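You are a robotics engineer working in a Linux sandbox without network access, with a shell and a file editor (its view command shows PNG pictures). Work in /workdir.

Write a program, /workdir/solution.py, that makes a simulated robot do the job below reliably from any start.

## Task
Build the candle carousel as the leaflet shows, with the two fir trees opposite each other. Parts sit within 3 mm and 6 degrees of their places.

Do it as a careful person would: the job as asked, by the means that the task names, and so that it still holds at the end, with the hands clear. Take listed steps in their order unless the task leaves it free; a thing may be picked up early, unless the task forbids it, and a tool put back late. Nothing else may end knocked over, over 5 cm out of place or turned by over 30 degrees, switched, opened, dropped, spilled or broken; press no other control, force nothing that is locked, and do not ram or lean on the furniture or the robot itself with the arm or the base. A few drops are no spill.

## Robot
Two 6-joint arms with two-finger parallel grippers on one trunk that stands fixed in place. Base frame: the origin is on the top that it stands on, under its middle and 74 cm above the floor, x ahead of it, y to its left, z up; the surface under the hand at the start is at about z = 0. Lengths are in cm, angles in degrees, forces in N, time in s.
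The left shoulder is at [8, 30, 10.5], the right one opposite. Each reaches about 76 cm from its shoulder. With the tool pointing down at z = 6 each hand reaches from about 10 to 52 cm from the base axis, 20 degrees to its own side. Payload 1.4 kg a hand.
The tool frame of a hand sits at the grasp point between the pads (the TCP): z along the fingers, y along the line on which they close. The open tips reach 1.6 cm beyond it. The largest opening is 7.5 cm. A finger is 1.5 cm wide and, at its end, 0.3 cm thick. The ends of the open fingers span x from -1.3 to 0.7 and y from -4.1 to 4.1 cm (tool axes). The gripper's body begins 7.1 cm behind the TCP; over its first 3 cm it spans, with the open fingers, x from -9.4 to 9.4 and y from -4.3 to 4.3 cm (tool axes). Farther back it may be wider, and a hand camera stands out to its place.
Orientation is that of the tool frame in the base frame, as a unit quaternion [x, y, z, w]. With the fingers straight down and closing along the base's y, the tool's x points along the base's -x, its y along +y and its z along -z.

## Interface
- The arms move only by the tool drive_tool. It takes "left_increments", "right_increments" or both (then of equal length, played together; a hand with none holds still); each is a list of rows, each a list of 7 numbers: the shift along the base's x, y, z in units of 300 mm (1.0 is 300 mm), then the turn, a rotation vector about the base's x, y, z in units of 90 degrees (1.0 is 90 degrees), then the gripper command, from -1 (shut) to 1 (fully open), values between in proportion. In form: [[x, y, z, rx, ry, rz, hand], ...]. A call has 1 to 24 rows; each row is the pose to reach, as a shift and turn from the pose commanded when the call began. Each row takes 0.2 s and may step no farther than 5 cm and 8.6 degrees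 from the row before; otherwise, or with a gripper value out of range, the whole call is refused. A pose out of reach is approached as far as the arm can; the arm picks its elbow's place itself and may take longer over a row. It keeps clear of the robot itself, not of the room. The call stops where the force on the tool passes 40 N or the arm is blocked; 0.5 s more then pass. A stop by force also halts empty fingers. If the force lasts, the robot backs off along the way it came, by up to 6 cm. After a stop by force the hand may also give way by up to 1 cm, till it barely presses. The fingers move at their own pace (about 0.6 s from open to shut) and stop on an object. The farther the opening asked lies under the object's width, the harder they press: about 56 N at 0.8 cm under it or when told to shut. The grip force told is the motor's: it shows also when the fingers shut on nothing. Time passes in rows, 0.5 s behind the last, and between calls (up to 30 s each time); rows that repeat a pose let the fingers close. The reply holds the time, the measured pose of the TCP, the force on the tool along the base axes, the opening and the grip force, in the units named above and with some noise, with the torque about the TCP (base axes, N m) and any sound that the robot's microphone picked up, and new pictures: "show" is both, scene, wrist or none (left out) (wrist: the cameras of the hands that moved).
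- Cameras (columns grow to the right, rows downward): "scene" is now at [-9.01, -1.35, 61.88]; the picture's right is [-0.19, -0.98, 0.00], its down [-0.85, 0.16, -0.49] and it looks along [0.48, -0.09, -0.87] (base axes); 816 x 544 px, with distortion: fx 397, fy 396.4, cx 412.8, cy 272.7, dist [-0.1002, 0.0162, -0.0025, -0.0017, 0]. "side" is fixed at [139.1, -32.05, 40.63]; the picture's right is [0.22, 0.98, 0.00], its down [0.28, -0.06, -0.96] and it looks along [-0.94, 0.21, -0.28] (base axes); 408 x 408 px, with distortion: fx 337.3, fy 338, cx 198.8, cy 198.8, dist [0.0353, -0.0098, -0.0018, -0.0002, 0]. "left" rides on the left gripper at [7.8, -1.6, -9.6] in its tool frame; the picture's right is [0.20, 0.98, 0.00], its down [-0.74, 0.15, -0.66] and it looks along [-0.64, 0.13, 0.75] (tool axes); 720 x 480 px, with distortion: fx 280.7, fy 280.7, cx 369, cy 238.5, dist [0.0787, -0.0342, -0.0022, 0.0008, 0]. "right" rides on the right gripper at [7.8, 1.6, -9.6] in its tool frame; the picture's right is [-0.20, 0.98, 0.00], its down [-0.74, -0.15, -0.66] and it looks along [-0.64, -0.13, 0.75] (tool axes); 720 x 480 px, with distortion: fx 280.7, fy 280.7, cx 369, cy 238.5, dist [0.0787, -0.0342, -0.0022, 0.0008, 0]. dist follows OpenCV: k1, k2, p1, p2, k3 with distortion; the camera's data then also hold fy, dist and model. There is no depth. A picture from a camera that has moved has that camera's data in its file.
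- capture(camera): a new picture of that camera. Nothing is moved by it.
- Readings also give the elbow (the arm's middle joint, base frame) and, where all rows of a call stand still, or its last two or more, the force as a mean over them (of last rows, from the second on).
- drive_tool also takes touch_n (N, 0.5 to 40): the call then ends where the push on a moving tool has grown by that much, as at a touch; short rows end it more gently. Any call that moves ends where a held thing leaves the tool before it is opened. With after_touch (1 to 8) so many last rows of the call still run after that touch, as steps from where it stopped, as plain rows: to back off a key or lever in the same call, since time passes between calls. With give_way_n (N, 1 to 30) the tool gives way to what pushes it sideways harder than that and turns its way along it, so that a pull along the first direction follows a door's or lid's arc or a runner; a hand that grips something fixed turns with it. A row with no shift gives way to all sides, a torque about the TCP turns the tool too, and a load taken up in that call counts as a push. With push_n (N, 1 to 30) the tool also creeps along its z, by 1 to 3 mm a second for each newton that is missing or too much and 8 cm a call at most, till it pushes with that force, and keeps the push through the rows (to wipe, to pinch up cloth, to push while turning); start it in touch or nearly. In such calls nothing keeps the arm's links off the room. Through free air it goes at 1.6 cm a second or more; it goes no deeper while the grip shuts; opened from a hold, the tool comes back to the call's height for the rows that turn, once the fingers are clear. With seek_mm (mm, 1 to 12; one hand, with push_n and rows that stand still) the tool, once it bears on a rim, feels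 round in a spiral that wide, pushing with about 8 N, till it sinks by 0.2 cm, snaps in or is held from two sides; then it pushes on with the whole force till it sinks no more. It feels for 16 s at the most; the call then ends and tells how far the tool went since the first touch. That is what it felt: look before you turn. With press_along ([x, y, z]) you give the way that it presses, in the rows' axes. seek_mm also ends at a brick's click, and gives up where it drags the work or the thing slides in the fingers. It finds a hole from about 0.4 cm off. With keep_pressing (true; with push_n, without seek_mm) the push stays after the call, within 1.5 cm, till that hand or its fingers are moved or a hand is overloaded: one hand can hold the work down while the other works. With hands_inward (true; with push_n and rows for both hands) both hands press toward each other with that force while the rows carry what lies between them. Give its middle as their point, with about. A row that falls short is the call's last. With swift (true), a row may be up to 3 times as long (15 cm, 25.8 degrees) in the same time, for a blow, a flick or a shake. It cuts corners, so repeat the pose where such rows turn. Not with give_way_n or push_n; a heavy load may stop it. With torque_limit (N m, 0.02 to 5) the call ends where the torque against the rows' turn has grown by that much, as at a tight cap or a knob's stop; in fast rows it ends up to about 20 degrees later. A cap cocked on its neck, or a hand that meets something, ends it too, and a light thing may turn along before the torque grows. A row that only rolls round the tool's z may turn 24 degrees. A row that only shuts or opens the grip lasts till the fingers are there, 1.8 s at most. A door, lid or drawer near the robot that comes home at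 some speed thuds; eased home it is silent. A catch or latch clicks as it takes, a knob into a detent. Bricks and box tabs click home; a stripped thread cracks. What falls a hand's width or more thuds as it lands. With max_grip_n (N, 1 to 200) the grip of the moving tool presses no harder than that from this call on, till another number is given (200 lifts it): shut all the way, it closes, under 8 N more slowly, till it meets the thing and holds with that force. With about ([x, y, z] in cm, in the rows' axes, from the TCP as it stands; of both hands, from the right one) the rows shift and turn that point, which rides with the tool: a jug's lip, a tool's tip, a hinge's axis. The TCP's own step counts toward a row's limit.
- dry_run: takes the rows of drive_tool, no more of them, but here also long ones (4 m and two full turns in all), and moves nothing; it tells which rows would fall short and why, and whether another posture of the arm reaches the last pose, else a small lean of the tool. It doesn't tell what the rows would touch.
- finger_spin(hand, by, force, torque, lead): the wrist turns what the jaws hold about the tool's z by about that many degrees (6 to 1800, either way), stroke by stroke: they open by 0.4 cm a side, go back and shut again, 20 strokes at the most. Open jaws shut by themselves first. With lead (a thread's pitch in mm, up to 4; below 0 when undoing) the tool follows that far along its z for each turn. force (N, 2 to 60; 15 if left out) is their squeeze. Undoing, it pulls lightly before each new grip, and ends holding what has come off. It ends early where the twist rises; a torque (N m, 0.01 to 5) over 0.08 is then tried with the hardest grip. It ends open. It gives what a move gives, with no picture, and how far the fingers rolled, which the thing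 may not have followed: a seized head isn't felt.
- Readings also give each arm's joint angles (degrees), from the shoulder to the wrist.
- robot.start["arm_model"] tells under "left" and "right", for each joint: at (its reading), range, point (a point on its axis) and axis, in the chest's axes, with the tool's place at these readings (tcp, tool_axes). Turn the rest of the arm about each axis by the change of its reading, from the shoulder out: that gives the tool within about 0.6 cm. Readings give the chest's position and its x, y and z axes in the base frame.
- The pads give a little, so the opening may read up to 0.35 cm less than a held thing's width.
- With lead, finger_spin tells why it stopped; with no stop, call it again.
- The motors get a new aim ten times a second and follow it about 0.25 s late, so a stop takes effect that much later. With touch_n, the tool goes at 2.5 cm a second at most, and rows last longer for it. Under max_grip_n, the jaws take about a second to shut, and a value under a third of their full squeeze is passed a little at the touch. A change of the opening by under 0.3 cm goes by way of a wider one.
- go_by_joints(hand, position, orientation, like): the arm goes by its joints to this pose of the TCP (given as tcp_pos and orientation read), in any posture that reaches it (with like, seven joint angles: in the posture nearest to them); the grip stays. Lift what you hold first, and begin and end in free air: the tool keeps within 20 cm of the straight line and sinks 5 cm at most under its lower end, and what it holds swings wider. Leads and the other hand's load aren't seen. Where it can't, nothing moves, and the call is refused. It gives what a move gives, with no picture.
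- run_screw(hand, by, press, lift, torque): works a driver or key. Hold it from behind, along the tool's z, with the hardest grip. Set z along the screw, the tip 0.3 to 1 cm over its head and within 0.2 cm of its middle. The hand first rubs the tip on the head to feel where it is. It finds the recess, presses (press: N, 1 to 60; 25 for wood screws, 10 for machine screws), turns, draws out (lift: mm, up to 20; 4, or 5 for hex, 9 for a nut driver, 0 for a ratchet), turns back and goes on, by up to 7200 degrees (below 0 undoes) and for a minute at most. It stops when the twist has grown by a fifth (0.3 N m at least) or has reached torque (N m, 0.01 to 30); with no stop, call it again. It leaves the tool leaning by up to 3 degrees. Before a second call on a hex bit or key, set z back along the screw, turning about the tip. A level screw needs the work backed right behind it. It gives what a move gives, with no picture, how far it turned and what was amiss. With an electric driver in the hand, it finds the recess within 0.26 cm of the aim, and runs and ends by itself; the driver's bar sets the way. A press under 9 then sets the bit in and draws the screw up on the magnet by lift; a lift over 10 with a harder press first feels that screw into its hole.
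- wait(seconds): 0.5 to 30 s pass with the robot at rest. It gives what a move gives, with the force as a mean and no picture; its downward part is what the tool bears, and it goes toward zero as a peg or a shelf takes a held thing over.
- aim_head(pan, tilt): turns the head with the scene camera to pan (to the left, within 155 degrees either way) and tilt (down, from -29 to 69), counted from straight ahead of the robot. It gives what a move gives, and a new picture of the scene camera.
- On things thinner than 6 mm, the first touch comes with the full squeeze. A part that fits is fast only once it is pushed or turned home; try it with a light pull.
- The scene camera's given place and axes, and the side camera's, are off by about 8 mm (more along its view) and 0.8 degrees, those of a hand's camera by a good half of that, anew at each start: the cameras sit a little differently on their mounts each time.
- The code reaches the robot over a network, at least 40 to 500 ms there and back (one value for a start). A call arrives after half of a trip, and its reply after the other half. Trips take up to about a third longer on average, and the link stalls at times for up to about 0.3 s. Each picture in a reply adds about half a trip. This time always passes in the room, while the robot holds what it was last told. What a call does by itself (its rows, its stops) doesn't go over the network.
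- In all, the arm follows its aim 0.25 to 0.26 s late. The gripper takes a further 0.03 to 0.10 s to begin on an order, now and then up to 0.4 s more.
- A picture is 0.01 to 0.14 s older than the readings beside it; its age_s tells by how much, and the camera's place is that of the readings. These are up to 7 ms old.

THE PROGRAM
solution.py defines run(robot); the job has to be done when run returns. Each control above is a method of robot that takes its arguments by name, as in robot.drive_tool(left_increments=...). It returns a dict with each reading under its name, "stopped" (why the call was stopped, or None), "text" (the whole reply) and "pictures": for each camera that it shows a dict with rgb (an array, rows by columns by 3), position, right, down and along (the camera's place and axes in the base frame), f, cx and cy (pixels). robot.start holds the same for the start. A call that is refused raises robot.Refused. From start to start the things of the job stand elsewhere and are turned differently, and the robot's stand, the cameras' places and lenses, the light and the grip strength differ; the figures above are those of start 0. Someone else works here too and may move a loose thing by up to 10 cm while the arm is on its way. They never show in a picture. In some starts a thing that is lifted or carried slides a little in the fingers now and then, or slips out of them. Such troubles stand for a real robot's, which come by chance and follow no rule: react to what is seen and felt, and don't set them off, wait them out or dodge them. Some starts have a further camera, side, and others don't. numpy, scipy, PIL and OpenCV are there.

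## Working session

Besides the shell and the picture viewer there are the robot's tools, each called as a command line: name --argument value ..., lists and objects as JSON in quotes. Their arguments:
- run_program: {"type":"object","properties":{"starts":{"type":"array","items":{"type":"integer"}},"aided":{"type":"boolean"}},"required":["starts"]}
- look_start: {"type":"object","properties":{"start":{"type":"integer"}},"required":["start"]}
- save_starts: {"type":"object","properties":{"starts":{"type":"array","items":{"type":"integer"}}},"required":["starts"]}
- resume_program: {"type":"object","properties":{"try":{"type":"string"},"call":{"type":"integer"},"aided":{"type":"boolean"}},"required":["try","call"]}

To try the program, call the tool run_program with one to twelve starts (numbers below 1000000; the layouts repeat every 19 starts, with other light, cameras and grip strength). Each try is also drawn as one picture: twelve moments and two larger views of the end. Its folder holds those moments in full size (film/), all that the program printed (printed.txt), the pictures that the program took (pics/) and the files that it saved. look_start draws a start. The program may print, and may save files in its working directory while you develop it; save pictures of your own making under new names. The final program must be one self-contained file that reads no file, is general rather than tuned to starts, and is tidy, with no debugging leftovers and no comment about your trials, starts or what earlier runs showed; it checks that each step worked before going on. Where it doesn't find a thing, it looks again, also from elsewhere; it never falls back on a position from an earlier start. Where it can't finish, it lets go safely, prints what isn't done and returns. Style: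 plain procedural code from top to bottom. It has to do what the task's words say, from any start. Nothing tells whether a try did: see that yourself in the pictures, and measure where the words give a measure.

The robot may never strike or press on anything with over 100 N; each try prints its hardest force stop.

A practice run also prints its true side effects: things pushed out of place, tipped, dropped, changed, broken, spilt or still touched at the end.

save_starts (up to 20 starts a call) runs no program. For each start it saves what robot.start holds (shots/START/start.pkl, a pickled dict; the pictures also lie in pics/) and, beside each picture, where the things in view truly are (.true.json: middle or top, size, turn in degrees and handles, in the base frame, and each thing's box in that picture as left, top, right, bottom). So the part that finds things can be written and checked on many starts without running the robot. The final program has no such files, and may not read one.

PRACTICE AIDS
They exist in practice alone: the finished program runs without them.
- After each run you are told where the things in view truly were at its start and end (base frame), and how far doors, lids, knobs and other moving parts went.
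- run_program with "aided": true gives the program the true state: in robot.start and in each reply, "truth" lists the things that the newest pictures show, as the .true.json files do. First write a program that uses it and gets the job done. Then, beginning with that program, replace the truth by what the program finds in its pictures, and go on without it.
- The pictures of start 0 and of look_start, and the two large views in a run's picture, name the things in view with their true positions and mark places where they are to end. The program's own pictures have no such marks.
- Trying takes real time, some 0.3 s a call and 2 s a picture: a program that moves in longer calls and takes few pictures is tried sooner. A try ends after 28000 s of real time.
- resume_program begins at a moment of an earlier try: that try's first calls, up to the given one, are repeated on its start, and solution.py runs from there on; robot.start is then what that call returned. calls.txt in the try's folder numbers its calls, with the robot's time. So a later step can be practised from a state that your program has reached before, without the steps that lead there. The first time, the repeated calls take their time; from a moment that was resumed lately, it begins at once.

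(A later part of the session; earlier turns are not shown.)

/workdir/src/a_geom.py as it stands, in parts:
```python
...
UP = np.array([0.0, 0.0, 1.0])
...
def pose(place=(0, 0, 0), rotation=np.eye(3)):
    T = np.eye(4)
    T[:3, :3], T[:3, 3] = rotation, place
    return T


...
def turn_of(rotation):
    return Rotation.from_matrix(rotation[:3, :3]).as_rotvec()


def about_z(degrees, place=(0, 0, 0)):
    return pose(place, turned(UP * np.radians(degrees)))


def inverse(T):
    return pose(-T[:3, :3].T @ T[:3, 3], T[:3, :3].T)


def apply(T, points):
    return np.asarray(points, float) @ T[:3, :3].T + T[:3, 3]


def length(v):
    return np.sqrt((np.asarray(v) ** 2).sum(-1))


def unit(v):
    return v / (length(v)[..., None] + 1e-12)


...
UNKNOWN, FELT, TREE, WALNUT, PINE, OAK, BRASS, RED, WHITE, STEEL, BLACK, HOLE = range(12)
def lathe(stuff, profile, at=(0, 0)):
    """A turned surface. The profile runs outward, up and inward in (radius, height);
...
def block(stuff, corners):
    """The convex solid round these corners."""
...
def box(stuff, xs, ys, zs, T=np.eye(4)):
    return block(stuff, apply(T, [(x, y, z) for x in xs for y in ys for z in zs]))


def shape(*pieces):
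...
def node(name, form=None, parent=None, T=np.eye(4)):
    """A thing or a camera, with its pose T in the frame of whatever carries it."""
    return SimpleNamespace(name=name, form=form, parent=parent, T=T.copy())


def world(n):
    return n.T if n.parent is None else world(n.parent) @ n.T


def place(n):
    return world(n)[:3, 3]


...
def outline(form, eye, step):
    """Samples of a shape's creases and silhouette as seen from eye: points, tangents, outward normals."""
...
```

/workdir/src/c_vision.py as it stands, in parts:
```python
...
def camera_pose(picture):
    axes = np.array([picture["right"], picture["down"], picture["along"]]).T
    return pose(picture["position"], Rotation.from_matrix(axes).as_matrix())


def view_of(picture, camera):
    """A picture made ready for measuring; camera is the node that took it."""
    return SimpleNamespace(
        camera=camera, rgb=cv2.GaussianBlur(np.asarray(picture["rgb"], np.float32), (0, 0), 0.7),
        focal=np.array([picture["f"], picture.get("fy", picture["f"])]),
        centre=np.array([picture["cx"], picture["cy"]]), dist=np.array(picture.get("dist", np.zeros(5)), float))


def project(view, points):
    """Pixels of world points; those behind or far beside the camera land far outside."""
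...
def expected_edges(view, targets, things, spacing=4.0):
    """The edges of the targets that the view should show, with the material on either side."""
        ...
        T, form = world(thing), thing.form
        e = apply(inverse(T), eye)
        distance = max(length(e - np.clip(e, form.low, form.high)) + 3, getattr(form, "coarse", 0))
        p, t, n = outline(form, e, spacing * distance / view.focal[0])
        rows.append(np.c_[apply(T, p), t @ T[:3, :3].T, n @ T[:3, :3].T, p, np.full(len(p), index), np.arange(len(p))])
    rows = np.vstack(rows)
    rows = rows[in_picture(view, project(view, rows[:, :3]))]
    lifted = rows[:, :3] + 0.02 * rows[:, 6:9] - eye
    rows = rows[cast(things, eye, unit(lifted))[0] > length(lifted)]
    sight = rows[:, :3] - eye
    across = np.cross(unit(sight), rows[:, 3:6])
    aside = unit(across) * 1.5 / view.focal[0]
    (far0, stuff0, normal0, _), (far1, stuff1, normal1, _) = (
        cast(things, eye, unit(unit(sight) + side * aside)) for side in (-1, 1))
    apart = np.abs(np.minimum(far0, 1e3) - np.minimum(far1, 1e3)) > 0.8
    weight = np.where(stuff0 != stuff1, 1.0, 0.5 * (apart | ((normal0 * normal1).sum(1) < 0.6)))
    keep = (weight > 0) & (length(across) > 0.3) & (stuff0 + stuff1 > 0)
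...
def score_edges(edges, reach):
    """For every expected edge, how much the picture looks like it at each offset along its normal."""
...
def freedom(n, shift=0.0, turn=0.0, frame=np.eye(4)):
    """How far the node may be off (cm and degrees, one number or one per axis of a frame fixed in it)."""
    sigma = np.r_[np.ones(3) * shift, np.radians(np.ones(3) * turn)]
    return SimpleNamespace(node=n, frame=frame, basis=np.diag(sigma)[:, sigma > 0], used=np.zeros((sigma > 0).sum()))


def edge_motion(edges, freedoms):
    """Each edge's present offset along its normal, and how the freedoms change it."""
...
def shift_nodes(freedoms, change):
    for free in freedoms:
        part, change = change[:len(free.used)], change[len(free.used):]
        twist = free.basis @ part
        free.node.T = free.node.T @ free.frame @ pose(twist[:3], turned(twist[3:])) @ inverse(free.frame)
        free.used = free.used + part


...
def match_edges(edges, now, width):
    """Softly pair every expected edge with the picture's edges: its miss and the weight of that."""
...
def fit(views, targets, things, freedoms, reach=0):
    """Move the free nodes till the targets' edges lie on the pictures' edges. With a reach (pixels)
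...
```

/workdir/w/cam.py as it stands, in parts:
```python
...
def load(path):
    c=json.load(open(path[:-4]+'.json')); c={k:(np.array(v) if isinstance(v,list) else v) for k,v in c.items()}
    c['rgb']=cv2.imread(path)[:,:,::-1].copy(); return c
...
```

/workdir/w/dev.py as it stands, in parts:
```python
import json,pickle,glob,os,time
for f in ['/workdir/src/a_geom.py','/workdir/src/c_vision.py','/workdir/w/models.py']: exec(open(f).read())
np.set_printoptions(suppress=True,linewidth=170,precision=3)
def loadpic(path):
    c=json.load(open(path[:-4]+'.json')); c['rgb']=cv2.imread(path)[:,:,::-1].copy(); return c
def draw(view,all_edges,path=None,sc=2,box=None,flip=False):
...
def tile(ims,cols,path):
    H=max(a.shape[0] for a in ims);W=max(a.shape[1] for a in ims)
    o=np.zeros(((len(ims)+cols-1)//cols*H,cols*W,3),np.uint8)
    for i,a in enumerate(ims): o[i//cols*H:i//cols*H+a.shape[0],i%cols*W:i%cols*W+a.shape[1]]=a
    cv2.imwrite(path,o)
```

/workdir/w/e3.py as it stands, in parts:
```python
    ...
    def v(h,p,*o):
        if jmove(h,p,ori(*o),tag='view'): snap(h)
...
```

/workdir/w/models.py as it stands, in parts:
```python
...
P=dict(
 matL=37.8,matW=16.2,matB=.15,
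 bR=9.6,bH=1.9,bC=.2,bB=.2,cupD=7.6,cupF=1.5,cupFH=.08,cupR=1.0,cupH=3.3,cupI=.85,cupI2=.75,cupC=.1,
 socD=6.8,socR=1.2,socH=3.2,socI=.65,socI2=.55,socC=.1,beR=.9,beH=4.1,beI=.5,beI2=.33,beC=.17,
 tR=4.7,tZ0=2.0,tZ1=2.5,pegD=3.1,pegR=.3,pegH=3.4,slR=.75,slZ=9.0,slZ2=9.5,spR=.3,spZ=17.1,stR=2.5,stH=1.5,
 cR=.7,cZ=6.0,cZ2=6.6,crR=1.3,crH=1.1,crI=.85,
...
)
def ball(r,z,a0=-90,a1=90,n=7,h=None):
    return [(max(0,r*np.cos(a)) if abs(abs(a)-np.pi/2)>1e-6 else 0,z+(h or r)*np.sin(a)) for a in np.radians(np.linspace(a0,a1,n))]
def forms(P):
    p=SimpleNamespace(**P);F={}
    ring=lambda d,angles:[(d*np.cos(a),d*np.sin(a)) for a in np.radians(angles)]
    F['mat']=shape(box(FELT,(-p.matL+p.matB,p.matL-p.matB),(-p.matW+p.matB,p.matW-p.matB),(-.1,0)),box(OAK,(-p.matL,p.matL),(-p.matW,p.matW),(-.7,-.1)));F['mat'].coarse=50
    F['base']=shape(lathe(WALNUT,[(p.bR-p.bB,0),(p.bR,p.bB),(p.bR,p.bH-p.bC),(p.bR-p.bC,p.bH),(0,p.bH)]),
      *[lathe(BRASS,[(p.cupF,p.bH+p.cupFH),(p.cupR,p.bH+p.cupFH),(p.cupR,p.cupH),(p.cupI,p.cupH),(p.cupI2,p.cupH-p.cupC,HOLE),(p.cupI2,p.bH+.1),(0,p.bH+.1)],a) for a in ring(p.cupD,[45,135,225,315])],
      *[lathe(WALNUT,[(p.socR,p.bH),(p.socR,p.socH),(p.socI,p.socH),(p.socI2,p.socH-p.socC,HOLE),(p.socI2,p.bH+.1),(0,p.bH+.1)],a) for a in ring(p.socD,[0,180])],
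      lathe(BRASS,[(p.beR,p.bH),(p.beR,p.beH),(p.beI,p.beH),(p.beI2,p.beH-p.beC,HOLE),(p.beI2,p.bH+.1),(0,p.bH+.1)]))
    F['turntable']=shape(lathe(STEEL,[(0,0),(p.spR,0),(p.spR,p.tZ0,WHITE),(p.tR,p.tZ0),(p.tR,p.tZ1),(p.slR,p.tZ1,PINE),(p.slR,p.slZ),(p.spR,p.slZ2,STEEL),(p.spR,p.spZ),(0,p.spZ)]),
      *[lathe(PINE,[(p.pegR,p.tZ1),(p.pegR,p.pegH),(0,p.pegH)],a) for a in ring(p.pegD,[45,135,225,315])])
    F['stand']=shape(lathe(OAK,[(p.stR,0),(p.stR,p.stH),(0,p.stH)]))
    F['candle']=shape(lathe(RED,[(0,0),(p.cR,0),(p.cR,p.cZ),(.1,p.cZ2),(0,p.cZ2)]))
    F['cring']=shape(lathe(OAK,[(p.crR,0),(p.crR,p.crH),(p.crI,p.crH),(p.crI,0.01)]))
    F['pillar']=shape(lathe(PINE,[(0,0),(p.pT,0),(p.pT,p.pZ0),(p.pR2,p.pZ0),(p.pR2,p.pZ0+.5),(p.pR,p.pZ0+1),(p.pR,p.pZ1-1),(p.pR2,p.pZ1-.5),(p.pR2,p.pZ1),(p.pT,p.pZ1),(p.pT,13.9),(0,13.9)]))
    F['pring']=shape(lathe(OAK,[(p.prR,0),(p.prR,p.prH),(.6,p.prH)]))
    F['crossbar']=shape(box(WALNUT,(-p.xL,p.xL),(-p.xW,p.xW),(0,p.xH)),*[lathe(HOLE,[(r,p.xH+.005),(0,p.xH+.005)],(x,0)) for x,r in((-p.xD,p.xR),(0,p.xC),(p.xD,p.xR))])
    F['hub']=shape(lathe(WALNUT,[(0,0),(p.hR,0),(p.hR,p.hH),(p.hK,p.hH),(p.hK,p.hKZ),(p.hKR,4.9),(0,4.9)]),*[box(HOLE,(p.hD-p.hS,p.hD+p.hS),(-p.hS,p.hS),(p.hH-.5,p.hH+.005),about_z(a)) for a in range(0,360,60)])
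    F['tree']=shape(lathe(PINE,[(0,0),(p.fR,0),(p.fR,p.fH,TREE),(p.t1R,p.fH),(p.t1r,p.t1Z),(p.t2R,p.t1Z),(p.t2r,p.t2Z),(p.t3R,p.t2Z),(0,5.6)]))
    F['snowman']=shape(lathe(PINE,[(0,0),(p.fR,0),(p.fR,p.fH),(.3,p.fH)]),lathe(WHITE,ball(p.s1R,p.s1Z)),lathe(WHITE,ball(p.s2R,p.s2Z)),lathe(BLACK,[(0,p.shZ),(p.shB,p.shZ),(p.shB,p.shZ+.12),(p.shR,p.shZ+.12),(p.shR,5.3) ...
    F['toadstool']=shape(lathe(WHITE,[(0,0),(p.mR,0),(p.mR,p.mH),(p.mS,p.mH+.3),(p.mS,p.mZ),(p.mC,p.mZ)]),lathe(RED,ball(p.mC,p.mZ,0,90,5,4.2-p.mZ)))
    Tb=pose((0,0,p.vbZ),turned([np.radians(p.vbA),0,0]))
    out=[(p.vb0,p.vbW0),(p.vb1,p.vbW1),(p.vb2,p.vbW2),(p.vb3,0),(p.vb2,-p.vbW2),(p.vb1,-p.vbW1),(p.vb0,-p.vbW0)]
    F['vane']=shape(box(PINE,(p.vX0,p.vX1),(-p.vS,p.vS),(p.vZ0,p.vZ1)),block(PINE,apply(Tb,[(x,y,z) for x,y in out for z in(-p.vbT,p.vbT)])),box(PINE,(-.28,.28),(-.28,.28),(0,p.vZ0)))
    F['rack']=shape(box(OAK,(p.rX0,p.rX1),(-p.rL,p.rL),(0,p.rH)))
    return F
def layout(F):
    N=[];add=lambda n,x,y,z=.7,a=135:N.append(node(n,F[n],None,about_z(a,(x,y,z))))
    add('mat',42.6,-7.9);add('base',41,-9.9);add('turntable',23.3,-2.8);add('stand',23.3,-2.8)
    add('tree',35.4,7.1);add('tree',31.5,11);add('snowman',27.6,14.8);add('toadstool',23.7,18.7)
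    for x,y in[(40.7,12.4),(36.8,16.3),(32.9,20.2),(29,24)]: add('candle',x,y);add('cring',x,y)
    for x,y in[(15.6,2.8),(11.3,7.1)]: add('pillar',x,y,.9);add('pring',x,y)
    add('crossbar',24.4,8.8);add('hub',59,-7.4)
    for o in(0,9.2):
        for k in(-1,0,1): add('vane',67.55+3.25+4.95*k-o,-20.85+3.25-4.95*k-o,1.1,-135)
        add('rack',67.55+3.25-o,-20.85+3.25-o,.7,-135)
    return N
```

View /workdir/w/a.png

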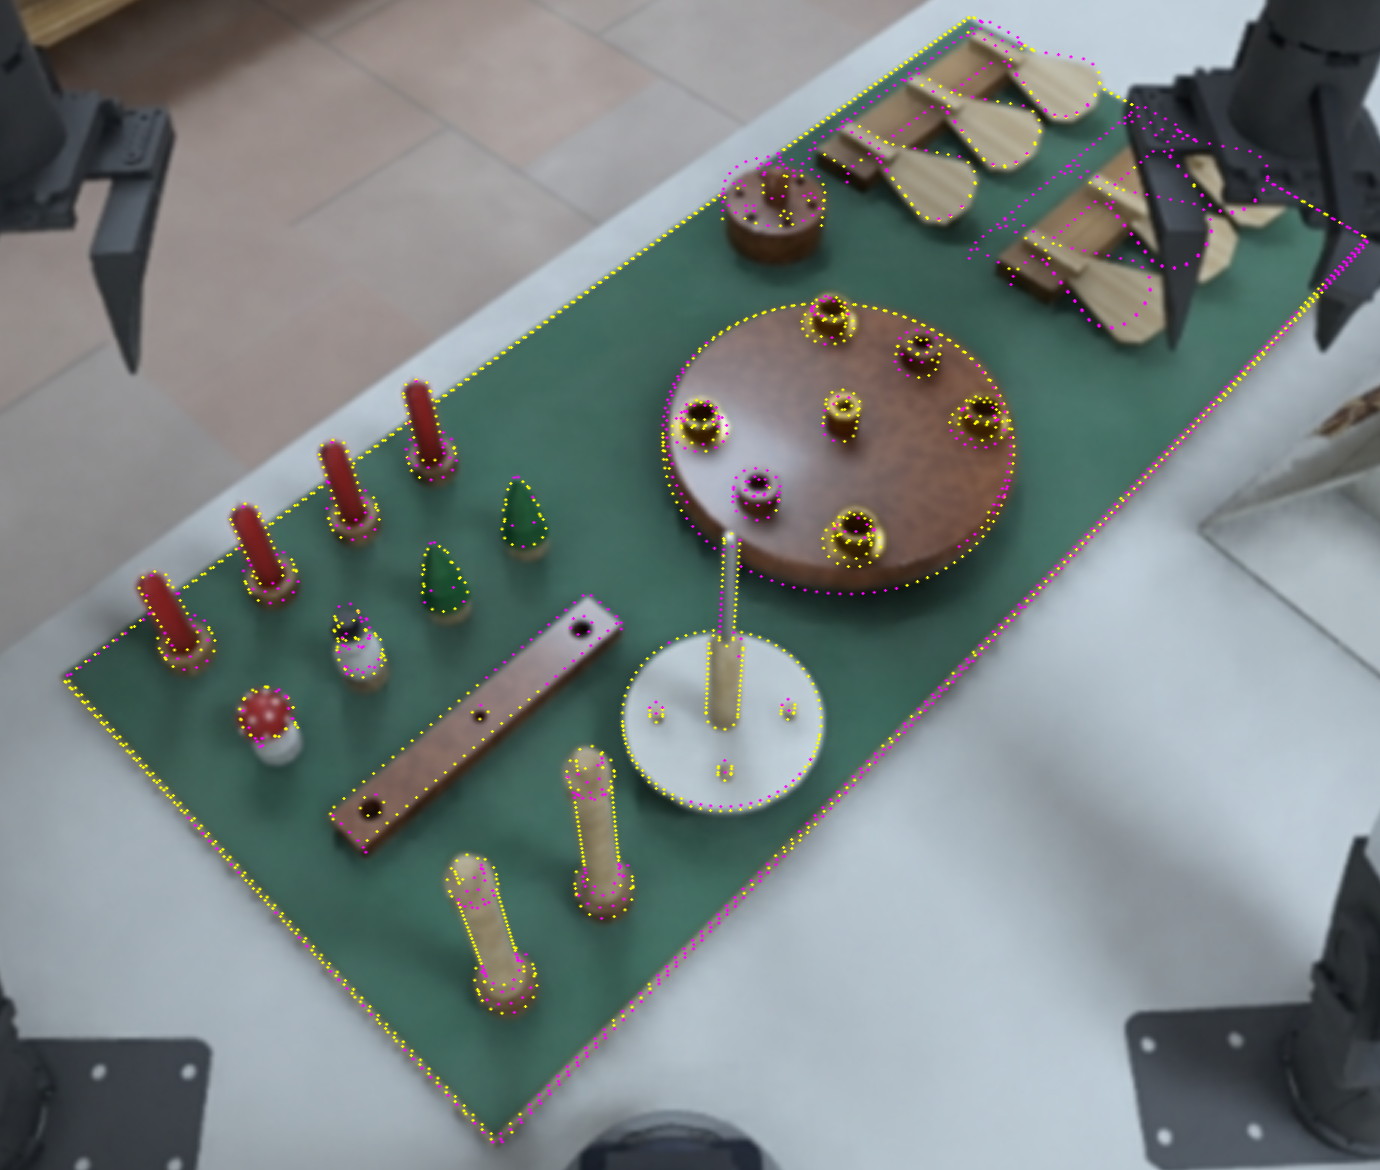

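```bash
cd /workdir; python3 - <<'EOF'
import re
s=open('src/c_vision.py').read()
s=s.replace("unit(lifted))[0] > length(lifted)]","unit(lifted))[0] > length(lifted) - 0.1]")
open('src/c_vision.py','w').write(s)
s=open('w/models.py').read()
s=s.replace("for o in(0,9.2)","for o in(0,10.2)")
s+='''
FP=dict(z0=1.6,x0=.35,y0=.25,z1=.3,x1=.75,y1=.45,z2=-3.,x2=1.5,y2=1.0,z3=-5.5,x3=2.7,y3=2.0,z4=-7.1,x4=3.2,y4=2.6)
def finger_form(FP):
    L=[[(s*FP[f'x{i}'],y,FP[f'z{i}']) for s in(-1,1) for y in(0,FP[f'y{i}'])] for i in range(5)]
    return shape(block(BLACK,L[0]+L[1]),block(BLACK,L[1]+L[2]),block(BLACK,L[2]+L[3]),block(BLACK,L[3]+L[4]))
BODY=shape(box(BLACK,(-4.3,4.3),(-7,7),(-10,-7.1)))
def mount(h):
    s=1 if h=='right' else -1
    A=np.array([[-.2*s,.98,0],[-.74,-.15*s,-.66],[-.64,-.13*s,.75]]).T
    return pose((7.8,1.6*s,-9.6),Rotation.from_matrix(A).as_matrix())
def hand_nodes(h,Ttool,gap,M=None):
    H=node(h,BODY,None,Ttool);FF=finger_form(FP)
    return H,node('cam',None,H,mount(h) if M is None else M),[node('f',FF,H,pose((0,gap/2,0))),node('f',FF,H,about_z(180,(0,-gap/2,0)))]
def run_pics(D):
    "wrist pictures of a run, with the readings before them"
    L=pickle.load(open(D+'/log.pkl','rb'));files=sorted(f for f in glob.glob(D+'/pics/*.png') if not os.path.basename(f).startswith('000'))
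    out=[];st=None;k=0
    for l in L:
        if 'right_tcp_pos' in l: st=l
        if l['tag'].startswith('snap'):
            c=l['tag'].split()[1];f=files[k];k+=1
            assert f.endswith(c+'.png'),(f,c)
            if c in('left','right'): out.append(SimpleNamespace(h=c,file=f,q=np.array(st[c+'_joint angles'])[[0,1,3,4,5,6]],gap=st[c+'_finger_gap'],st=st,T=pose(st[c+'_tcp_pos'],Rotation.from_quat(st[c+'_orientation']).as_matrix())))
    return out
'''
open('w/models.py','w').write(s)
EOF
cd w; cat > t6.py <<'EOF'
exec(open('dev.py').read())
F=forms(P);N=layout(F);ims=[];res={}
for D in ['004_start7','004_start4','005_start7']:
  corr={'left':np.eye(4),'right':np.eye(4)}
  for k,s in enumerate(run_pics('../runs/'+D)):
    pic=loadpic(s.file);C=camera_pose(pic)
    H,cam,fi=hand_nodes(s.h,s.T,s.gap,inverse(s.T)@C);v=view_of(pic,cam)
    tg=[n for n in N if n.name not in('rack','stand','hub')]
    E=fit([v],tg,N+[H]+fi,[freedom(H,.6,3.)],48)
    d=H.T@inverse(s.T);sup=E[0].found.sum()/E[0].weight.sum()
    res[s.file]=(world(cam),sup)
    if k%3==0: print(D,os.path.basename(s.file)[:5],s.q.round(),'dp',(H.T[:3,3]-s.T[:3,3]).round(2),'dr tool',np.degrees(turn_of(inverse(s.T)@H.T)).round(1),round(sup,2))
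    if k%12==6:
        E2=expected_edges(v,fi,N+[H]+fi);ims.append(draw(v,E+[E2],None,1,(0,0,720,400),True))
pickle.dump(res,open('poses0.pkl','wb'));tile(ims,3,'a.png')
EOF
time python3 t6.py
```

```text
004_start7 006_l [ 18.  13.  70.  63.  64. -33.] dp [-0.24 -0.18 -1.37] dr tool [ 1.2  2.7 -2.7] 0.44
004_start7 018_l [ 18.  13.  69.  63.  64. -33.] dp [-0.17 -0.18 -1.46] dr tool [ 1.3  2.6 -2.8] 0.43
004_start7 109_r [ 21.  18.  82.  62.  78. -30.] dp [ 0.33  0.53 -0.6 ] dr tool [0.9 0.7 1.5] 0.42
004_start7 116_r [ 19.  20.  88.  54.  64. -40.] dp [ 0.43  0.64 -0.7 ] dr tool [-0.4  0.4  2. ] 0.41
004_start7 123_r [ 25.  31.  65.  66.  83. -10.] dp [ 0.62  0.14 -0.65] dr tool [1.4 1.  1.8] 0.43
004_start7 129_r [ 34.  28.  78.  49. 102.  22.] dp [ 0.75 -0.18 -0.79] dr tool [1.6 0.6 1. ] 0.46
004_start7 137_r [ 24.  31.  67.  68.  86. -28.] dp [ 0.48  0.33 -0.69] dr tool [0.8 1.  1.7] 0.42
004_start7 144_r [ 24.  18.  85.  50.  80. -28.] dp [ 0.29  0.43 -0.58] dr tool [0.9 0.8 1.5] 0.42
004_start7 150_r [26. 12. 97. 37. 86. -9.] dp [ 0.43  0.22 -0.62] dr tool [1.2 0.5 1.3] 0.43
004_start7 157_r [ 34.   9. 101.  44.  92.  -9.] dp [ 0.6   0.21 -0.77] dr tool [1.2 0.7 1.4] 0.4
004_start7 166_l [ 45.  22.  80.  46.  88. -16.] dp [-0.7   1.32 -1.54] dr tool [ 0.4  2.5 -1.1] 0.44
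004_start7 172_l [45. 25. 71. 51. 82. -8.] dp [-0.57  1.42 -1.47] dr tool [ 0.   2.5 -1.6] 0.47
004_start7 179_l [46. 21. 83. 38. 84. -6.] dp [-0.57  1.35 -1.54] dr tool [-0.3  2.7 -1.3] 0.45
004_start7 185_l [ 39.  21.  83.  38.  73. -23.] dp [-0.56  1.21 -1.75] dr tool [ 1.   2.4 -1.8] 0.43
004_start7 192_l [ 46.  28.  68.  54.  85. -21.] dp [-0.43  1.6  -1.4 ] dr tool [ 0.8  2.4 -1.5] 0.46
004_start4 006_l [ 18.  13.  70.  63.  64. -33.] dp [ 0.27 -0.32 -1.27] dr tool [ 2.7  1.5 -1.7] 0.43
004_start4 018_l [ 18.  13.  70.  63.  64. -33.] dp [ 0.15 -0.29 -1.2 ] dr tool [ 2.6  1.5 -1.6] 0.43
004_start4 109_r [ 21.  17.  82.  61.  78. -30.] dp [-0.07  0.11 -0.67] dr tool [-3.4  0.4 -2.4] 0.38
004_start4 116_r [ 19.  20.  89.  53.  64. -40.] dp [-0.15  0.05 -0.52] dr tool [-3.1 -0.4 -2. ] 0.37
004_start4 123_r [ 25.  32.  64.  66.  83. -10.] dp [-0.13 -0.15 -0.48] dr tool [-1.6  1.6 -2.5] 0.39
004_start4 130_r [ 34.  28.  78.  49. 102.  22.] dp [ 0.06 -0.2  -0.93] dr tool [-0.7  2.2 -3.7] 0.42
004_start4 137_r [ 24.  31.  67.  69.  86. -28.] dp [-0.24 -0.11 -0.5 ] dr tool [-2.3  0.5 -2.5] 0.35
004_start4 144_r [ 24.  19.  85.  50.  80. -28.] dp [-0.38 -0.03 -0.65] dr tool [-2.2  0.6 -2.8] 0.39
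004_start4 150_r [25. 13. 97. 37. 86. -9.] dp [-0.37  0.01 -0.78] dr tool [-1.7  1.1 -3.1] 0.37
004_start4 157_r [ 34.   9. 102.  45.  92.  -9.] dp [-0.15 -0.11 -0.88] dr tool [-1.7  1.3 -3.2] 0.34
004_start4 166_l [ 45.  22.  80.  46.  87. -16.] dp [-0.2   1.34 -1.53] dr tool [ 2.2  2.2 -0.1] 0.44
004_start4 172_l [45. 25. 70. 52. 82. -8.] dp [-0.05  1.51 -1.45] dr tool [ 1.8  2.4 -0.4] 0.45
004_start4 179_l [46. 21. 83. 38. 85. -6.] dp [-0.05  1.5  -1.54] dr tool [ 1.3  2.7 -0.2] 0.44
004_start4 185_l [ 39.  21.  82.  39.  72. -23.] dp [-0.14  1.25 -1.64] dr tool [ 2.7  1.7 -0.8] 0.42
004_start4 192_l [ 46.  28.  68.  54.  86. -21.] dp [ 0.03  1.59 -1.45] dr tool [ 2.7  1.9 -0.4] 0.45
005_start7 003_r [22. 33. 75. 35. 88. -2.] dp [ 1.17 -0.15 -0.64] dr tool [1.5 0.9 1.4] 0.42
005_start7 010_r [ 19.  36.  73.  30.  72. -20.] dp [ 1.2   0.46 -0.75] dr tool [2.6 1.3 2.4] 0.4
005_start7 017_r [ 7. 26. 94. 19. 92.  2.] dp [ 0.84 -0.09 -0.31] dr tool [0.6 0.8 1. ] 0.33
005_start7 024_r [ 6. 50. 56. 20. 90.  0.] dp [ 0.62 -0.29 -0.17] dr tool [-0.3 -1.3  1.7] 0.3
005_start7 032_r [ 34.  -4. 123.  44.  58. -61.] dp [-0.08  0.45 -0.49] dr tool [ 0.2 -0.   2.2] 0.4
005_start7 039_r [ 62. -12. 122.  46.  80. -21.] dp [ 0.42  0.26 -0.79] dr tool [0.2 0.4 1.5] 0.42
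005_start7 049_r [48. 18. 94. 36. 86. -6.] dp [ 0.61  0.28 -0.73] dr tool [0.7 0.8 1.6] 0.4
005_start7 058_l [ 18. -13. 119.  66.  67. -69.] dp [-0.54  1.36 -0.25] dr tool [ 1.9  2.2 -2.4] 0.38
005_start7 065_l [ 21.   0. 111.  48.  60. -53.] dp [-0.54  1.2  -0.63] dr tool [ 1.7  2.7 -2.8] 0.37
005_start7 072_l [ 37. -16. 125.  60.  88. -13.] dp [-0.71  1.23 -0.12] dr tool [ 0.1  2.5 -1.7] 0.4
005_start7 078_l [ 62. -37. 129.  59.  84. -12.] dp [-0.06  1.82 -0.7 ] dr tool [ 0.2  3.3 -1.4] 0.47
real	0m46.797s
user	1m17.589s
sys	0m1.698s
```

View /workdir/w/a.png

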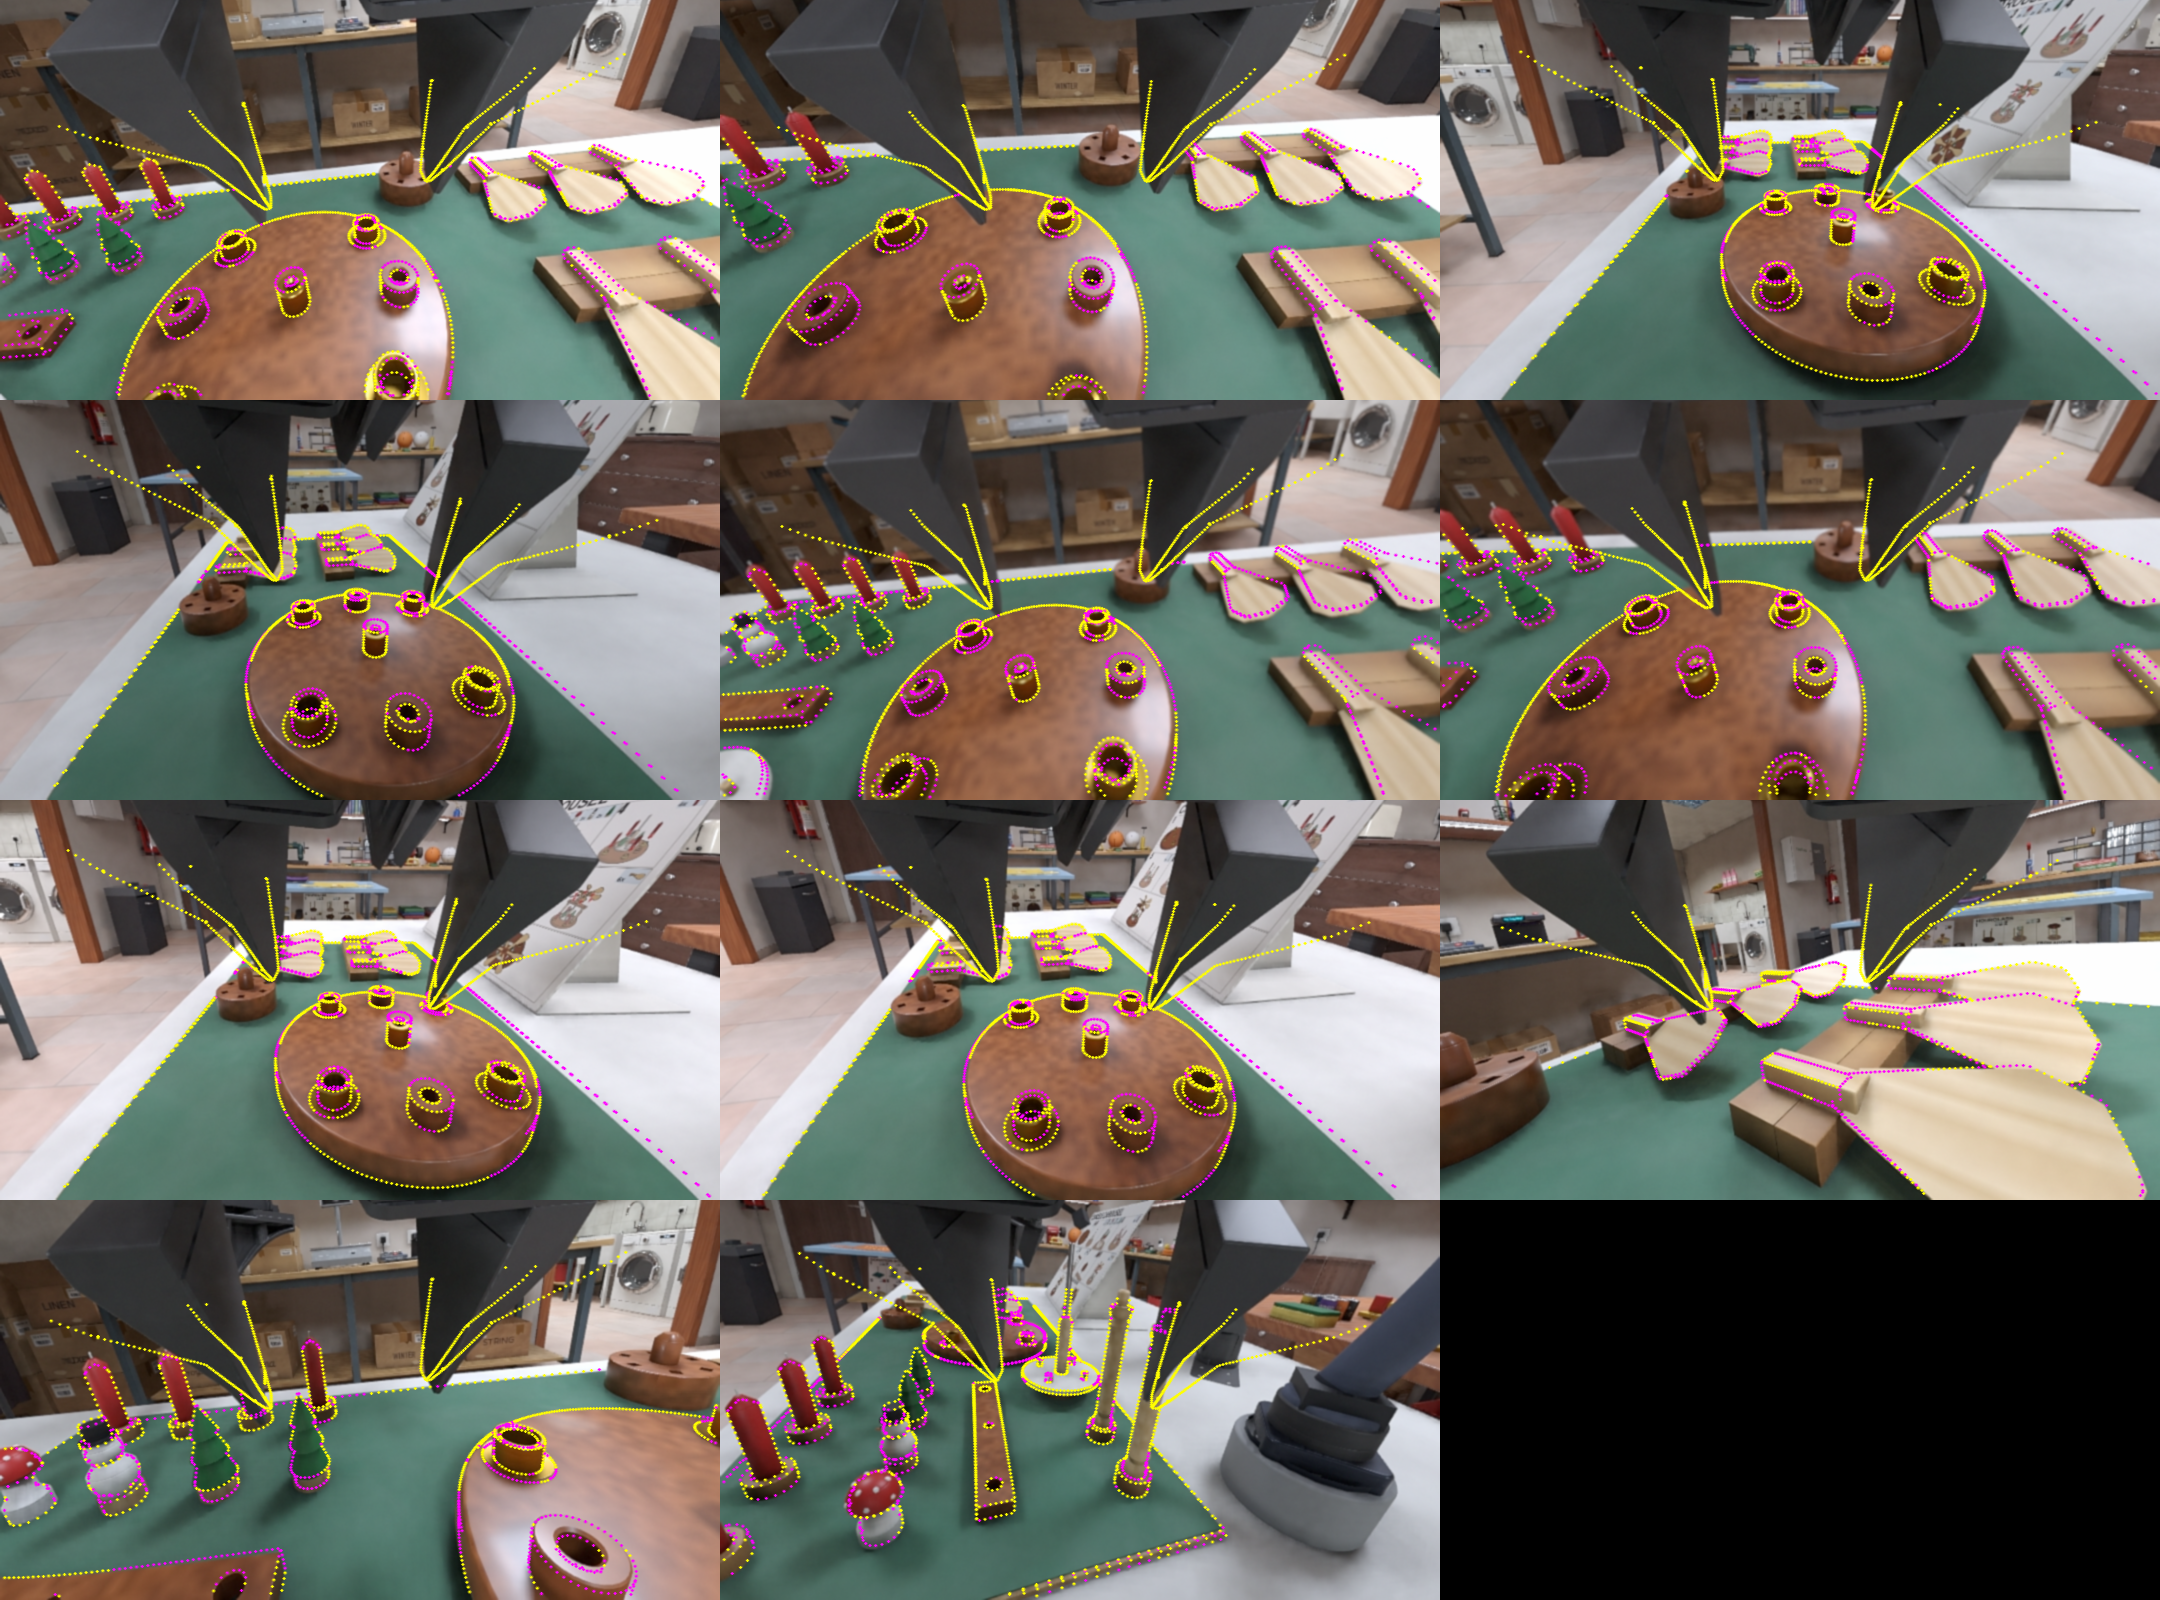

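```bash
cd /workdir/w; cat > t7.py <<'EOF'
exec(open('dev.py').read())
res=pickle.load(open('poses0.pkl','rb'))
def side(f,xy,w,z0,z1,k=60):
    f='../runs/005_start7/pics/'+f+'.png';pic=loadpic(f);cam=node('c',None,None,res[f][0]);v=view_of(pic,cam);v.rgb=pic['rgb'].astype(np.float32)
    d=unit(np.r_[np.array(xy)-place(cam)[:2],0]);u=np.cross(d,UP)
    a,b=np.meshgrid(np.arange(-w,w,1/k),np.arange(z1,z0,-1/k))
    Q=np.r_[xy,.7]+a[...,None]*u+b[...,None]*UP
    im=cv2.remap(pic['rgb'][:,:,::-1],project(v,Q).astype(np.float32),None,cv2.INTER_CUBIC)
    im=(255*(im/255)**.7).astype(np.uint8)
    for z in range(int(np.ceil(z0)),int(z1)+1):
        y=int((z1-z)*k);cv2.line(im,(0,y),(14,y),(0,255,255),1);cv2.line(im,(im.shape[1]-14,y),(im.shape[1],y),(0,255,255),1);cv2.putText(im,str(z),(15,y+4),0,.4,(0,255,255))
    for x in range(-int(w),int(w)+1): cv2.line(im,(int((x+w)*k),0),(int((x+w)*k),10),(0,255,255))
    print(f[-13:],'elev',round(np.degrees(np.arctan2(place(cam)[2]-.7-(z0+z1)/2,length(np.array(xy)-place(cam)[:2])))))
    return im
A=[side('053_right',(35.4,7.1),2,-1,7),side('053_right',(27.6,14.8),2,-1,7),side('053_right',(23.7,18.7),2,-1,7),side('060_left',(29,24),2,-1,7.5,57),side('005_right',(59,-7.4),3.5,-2,6)]
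B=[side('037_right',(15.6,2.8),2,-1,7),side('063_left',(11.3,7.1),2,7,15),side('044_right',(15.6,2.8),2,7,15),side('035_right',(23.3,-2.8),5.5,-1,7)]
A=np.hstack([a[:480] for a in A]);B=np.hstack(B);tile([A,B],1,'a.png')
EOF
python3 t7.py
```

```text
053_right.png elev 33
053_right.png elev 28
053_right.png elev 23
/060_left.png elev 36
005_right.png elev 37
037_right.png elev 16
/063_left.png elev 4
044_right.png elev 16
035_right.png elev 9
```

View /workdir/w/a.png

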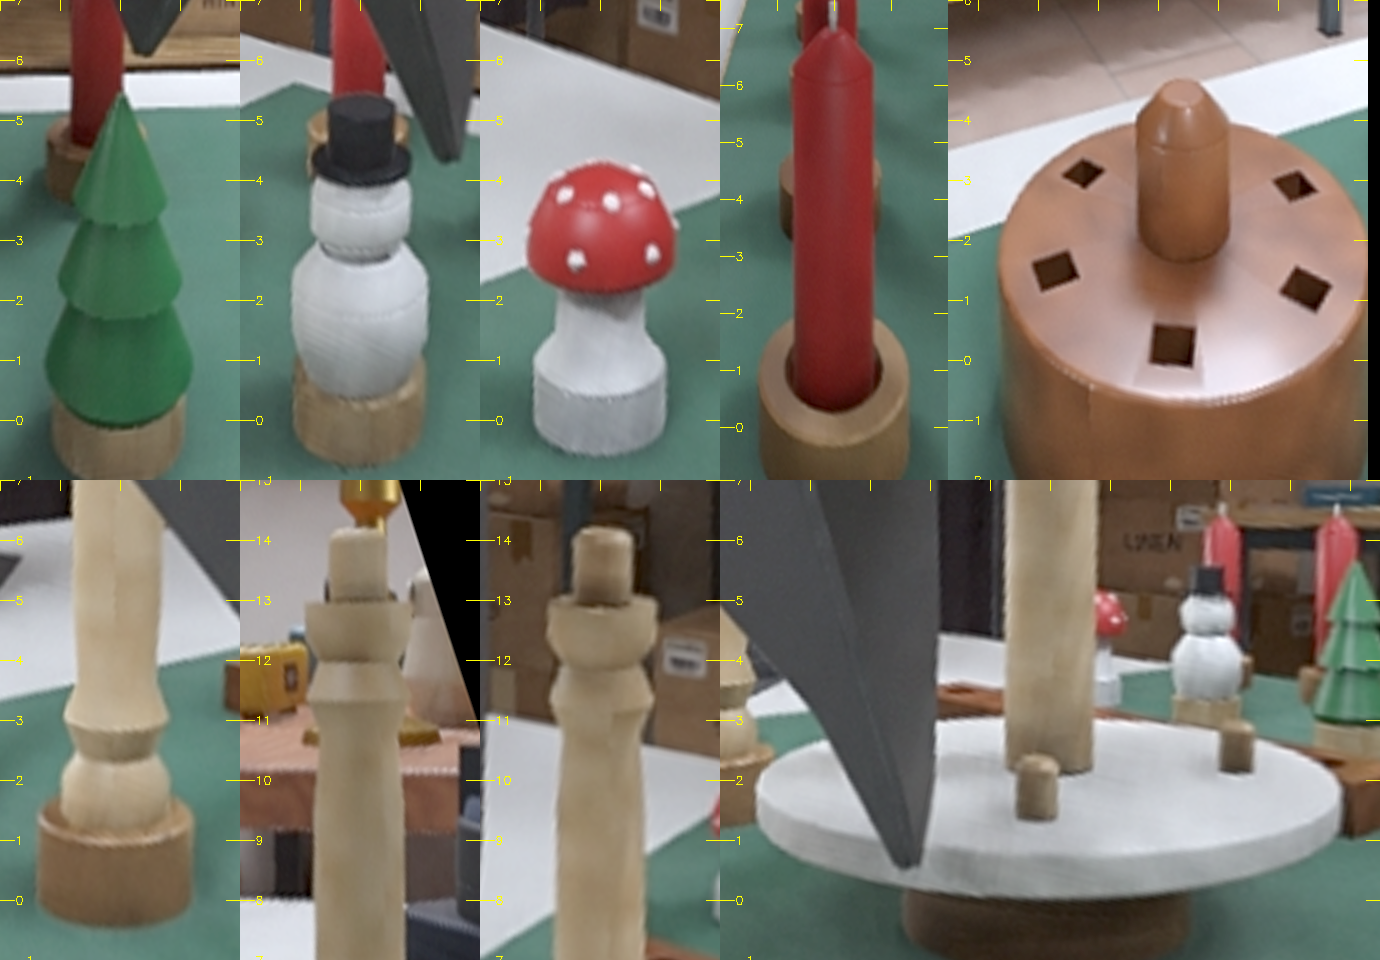

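```bash
cd /workdir/w; python3 - <<'EOF'
s=open('models.py').read()
s=s.replace("def ball(","""P.update(matL=37.9,matW=16.4,beH=3.7,cupH=3.3,socH=3.2,tZ0=1.7,tZ1=2.25,pegH=3.15,pegR=.33,cZ=6.1,cZ2=6.8,crR=1.3,crH=1.0,
 pR=.7,pR3=.78,pa=1.9,pb=2.4,pbr=.62,pc=2.85,pcr=.85,pd=3.5,pZ0=1.2,pZ1=12.7,prH=1.2,hH=2.4,hKZ=4.2,hK=.75,
 fR=1.05,fH=1.0,t1Z=2.5,t2R=1.0,t2Z=3.9,t3R=.78,s1Z=2.0,s1h=1.15,s2Z=3.55,s2h=.8,shZ=4.3,mR=1.05,mH=1.0,mS=.7,mZ=2.8,mZ2=1.6,
 vS=.45,vX0=-.5,vX1=3.6,vZ0=1.0,vZ1=1.9,rX0=-1.5,rX1=2.8,rH=1.4,rL=9.0)
if os.path.exists('/workdir/w/P.json'): P.update(json.load(open('/workdir/w/P.json')))
def ball(""",1)
a=s.index("    F['pillar']");b=s.index("    F['pring']")
s=s[:a]+"""    half=[(0,0),(p.pT,0),(p.pT,p.pZ0),(p.pR2,p.pZ0),(p.pR2,p.pa),(p.pbr,p.pb),(p.pcr,p.pc),(p.pR,p.pd)]
    F['pillar']=shape(lathe(PINE,half+[(p.pR3,6.95)]+[(r,13.9-z) for r,z in half[::-1]]))
"""+s[b:]
s=s.replace("ball(p.s1R,p.s1Z)","ball(p.s1R,p.s1Z,h=p.s1h)").replace("ball(p.s2R,p.s2Z)","ball(p.s2R,p.s2Z,h=p.s2h)").replace("(p.mS,p.mH+.3)","(p.mS,p.mZ2)")
open('models.py','w').write(s)
EOF
cat > bundle.py <<'EOF'
exec(open('dev.py').read())
import sys
res=pickle.load(open('poses0.pkl','rb'))
F=forms(P);N=layout(F);T0=[n.T.copy() for n in N]
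if os.path.exists('bundle.pkl'):
    res,Ts=pickle.load(open('bundle.pkl','rb'))
    for n,T in zip(N,Ts): n.T=T
V=[]
for D,stp in [('004_start7',3),('004_start4',5),('005_start7',1)]:
  for s in run_pics('../runs/'+D)[::stp]:
    pic=loadpic(s.file);C=camera_pose(pic);M=inverse(s.T)@C
    H,cam,fi=hand_nodes(s.h,res[s.file][0]@inverse(M),s.gap,M)
    late=D=='005_start7' and int(os.path.basename(s.file)[:3])>33
    V.append(SimpleNamespace(v=view_of(pic,cam),H=H,occ=[H]+fi,file=s.file,late=late))
keys=list(P);fixed={'bR','xL','xW','xH','tR','hR','cR'}
free=[k for k in keys if k not in fixed];P0=dict(P)
def stepof(form,e,view): return 4.0*max(length(e-np.clip(e,form.low,form.high))+3,getattr(form,'coarse',0))/view.focal[0]
for it,(reach,width) in enumerate(eval(sys.argv[1])):
    F=forms(P)
    for n in N: n.form=F[n.name]
    dF={}
    for k in free:
        G=forms(dict(P,**{k:P[k]+1e-3}))
        dF[k]={n:G[n] for n in G if G[n].lines.shape==F[n].lines.shape and not(np.array_equal(G[n].bands,F[n].bands) and np.array_equal(G[n].lines,F[n].lines))}
    nf=[freedom(n,(1,1,0)) for n in N];sig=np.r_[[3 if k=='vbA' else .3 for k in free],np.repeat([.3 if n.name in('mat','rack','vane','stand') else .02 for n in N],2)]
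    cur=np.r_[[P[k]-P0[k] for k in free],np.concatenate([(inverse(T)@n.T)[:2,3] for n,T in zip(N,T0)])]
    A=np.diag(1/sig**2);b=-cur/sig**2;back=[];tot=0;cnt=0
    for w in V:
        tg=[n for n in N if not(w.late and n.name=='turntable')]
        E=expected_edges(w.v,tg,N+w.occ);score_edges(E,reach);fr=freedom(w.H,1,3)
        now,mot=edge_motion(E,[fr]+nf);miss,wt=match_edges(E,now,width);tot+=wt.sum();cnt+=E.weight.sum()
        Jp=np.zeros((len(now),len(free)));eye=place(w.v.camera)
        for i,n in enumerate(tg):
            m=E.owner==i
            if not m.any(): continue
            e=apply(inverse(n.T),eye);st=stepof(n.form,e,w.v);p0=outline(n.form,e,st)[0]
            for j,k in enumerate(free):
                if n.name in dF[k]:
                    p1=outline(dF[k][n.name],e,st)[0]
                    if len(p1)==len(p0) and np.abs(p1-p0).max()<.05: Jp[m,j]=((project(w.v,apply(n.T,p1[E.serial[m]]))-E.pixels[m])*E.normal[m]).sum(1)/1e-3
        Jc=mot[:,:6];Jg=np.c_[Jp,mot[:,6:]];wt=wt*.3
        Hc=Jc.T*wt@Jc+.1*np.eye(6);B=Jc.T*wt@Jg;gc=Jc.T@(wt*miss)
        X=np.linalg.solve(Hc,np.c_[B,gc]);A+=Jg.T*wt@Jg-B.T@X[:,:-1];b+=Jg.T@(wt*miss)-B.T@X[:,-1];back.append((fr,X))
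    d=np.linalg.solve(A,b)
    for fr,X in back: shift_nodes([fr],X[:,-1]-X[:,:-1]@d)
    for k,x in zip(free,d): P[k]+=x
    shift_nodes(nf,d[len(free):]);print(it,round(tot/cnt,3),flush=True)
sd=np.sqrt(np.diag(np.linalg.inv(A)))
print(' '.join(f'{k}={P[k]:.2f}'+('?' if s>.03 else '') for k,s in zip(free,sd)))
print([(n.name,n.T[:2,3].round(2).tolist()) for n in N if n.name in('mat','rack','vane','hub','base')])
json.dump(P,open('P.json','w'))
for w in V: res[w.file]=(world(w.v.camera),0)
pickle.dump((res,[n.T for n in N]),open('bundle.pkl','wb'))
EOF
export OMP_NUM_THREADS=1; time python3 bundle.py "[(14,6),(14,6),(12,5),(10,4),(10,3),(8,3),(6,2),(6,2),(6,1.5),(5,1.5)]"
```

```text
0 0.682
1 0.712
2 0.704
3 0.692
4 0.677
5 0.677
6 0.662
7 0.662
8 0.644
9 0.644
matL=37.81 matW=16.31 matB=0.01 bH=2.36 bC=0.24 bB=0.90 cupD=7.62 cupF=1.48 cupFH=0.18 cupR=1.00 cupH=3.82 cupI=0.92 cupI2=0.74 cupC=0.20 socD=6.81 socR=1.13 socH=3.74 socI=0.53 socI2=0.53 socC=0.02 beR=0.87 beH=4.05 beI=0.49 beI2=0.36 beC=0.23 tZ0=1.97 tZ1=2.47 pegD=3.10 pegR=0.28 pegH=3.19? slR=0.75 slZ=9.12? slZ2=9.75? spR=0.32? spZ=17.10? stR=2.37 stH=1.50? cZ=6.36 cZ2=7.07 crR=1.29 crH=1.15 crI=0.81 pR=0.69 pR2=0.90 pZ0=1.13 pZ1=12.70? pT=0.51? prR=1.29 prH=1.36 xD=6.80 xR=0.53 xC=0.32 hH=2.55 hK=0.80 hKZ=4.32 hKR=0.38 hD=2.26 hS=0.31 fR=1.08 fH=1.09 t1R=1.22 t1Z=2.57 t1r=0.72 t2R=1.01 t2Z=3.92 t2r=0.48 t3R=0.79 s1R=1.20 s1Z=1.83 s2R=0.88 s2Z=3.52 shR=0.56 shB=0.84 shZ=4.26 mR=1.09 mH=0.93? mS=0.78 mZ=2.76 mC=1.28 vS=0.58 vX0=-0.51? vX1=3.65? vZ0=0.95 vZ1=2.06 vbZ=1.54 vbA=28.95? vb0=3.14? vbW0=0.92 vb1=7.86? vbW1=2.33 vb2=9.11? vbW2=1.71 vb3=9.71? vbT=0.00 rL=9.04? rX0=-1.20 rX1=2.90 rH=1.37 pR3=0.76 pa=1.79 pb=2.26? pbr=0.66 pc=2.78 pcr=0.87 pd=3.35? s1h=1.44? s2h=0.87? mZ2=1.45?
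[('mat', [43.12, -7.79]), ('base', [41.01, -9.89]), ('hub', [59.09, -7.43]), ('vane', [65.85, -12.71]), ('vane', [70.82, -17.67]), ('vane', [75.74, -22.62]), ('rack', [70.77, -17.73]), ('vane', [55.59, -22.99]), ('vane', [60.57, -27.97]), ('vane', [65.53, -32.95]), ('rack', [60.52, -28.0])]
real	1m2.249s
user	1m1.525s
sys	0m0.362s
```

```bash
cd /workdir/w; cat > t8.py <<'EOF'
exec(open('dev.py').read())
import sys
F=forms(P);N=layout(F);res,Ts=pickle.load(open('bundle.pkl','rb'))
for n,T in zip(N,Ts): n.T=T
ims=[]
for a in sys.argv[1:]:
    f,b=a.split(':');b=[int(x) for x in b.split(',')];f='../runs/005_start7/pics/'+f+'.png'
    pic=loadpic(f);cam=node('c',None,None,res[f][0]);v=view_of(pic,cam)
    E=expected_edges(v,N,N);score_edges(E,5);E.miss,E.found=match_edges(E,np.zeros(len(E.owner)),1.2);v.rgb=pic['rgb']
    ims.append(draw(v,[E],None,2,(b[0],b[1],b[0]+360,b[1]+200),True))
tile(ims,2,'a.png')
EOF
python3 t8.py 035_right:0,20 015_right:0,0 019_right:100,0 005_right:60,0 053_right:240,30 024_right:180,0
```

```text
(no output)
```

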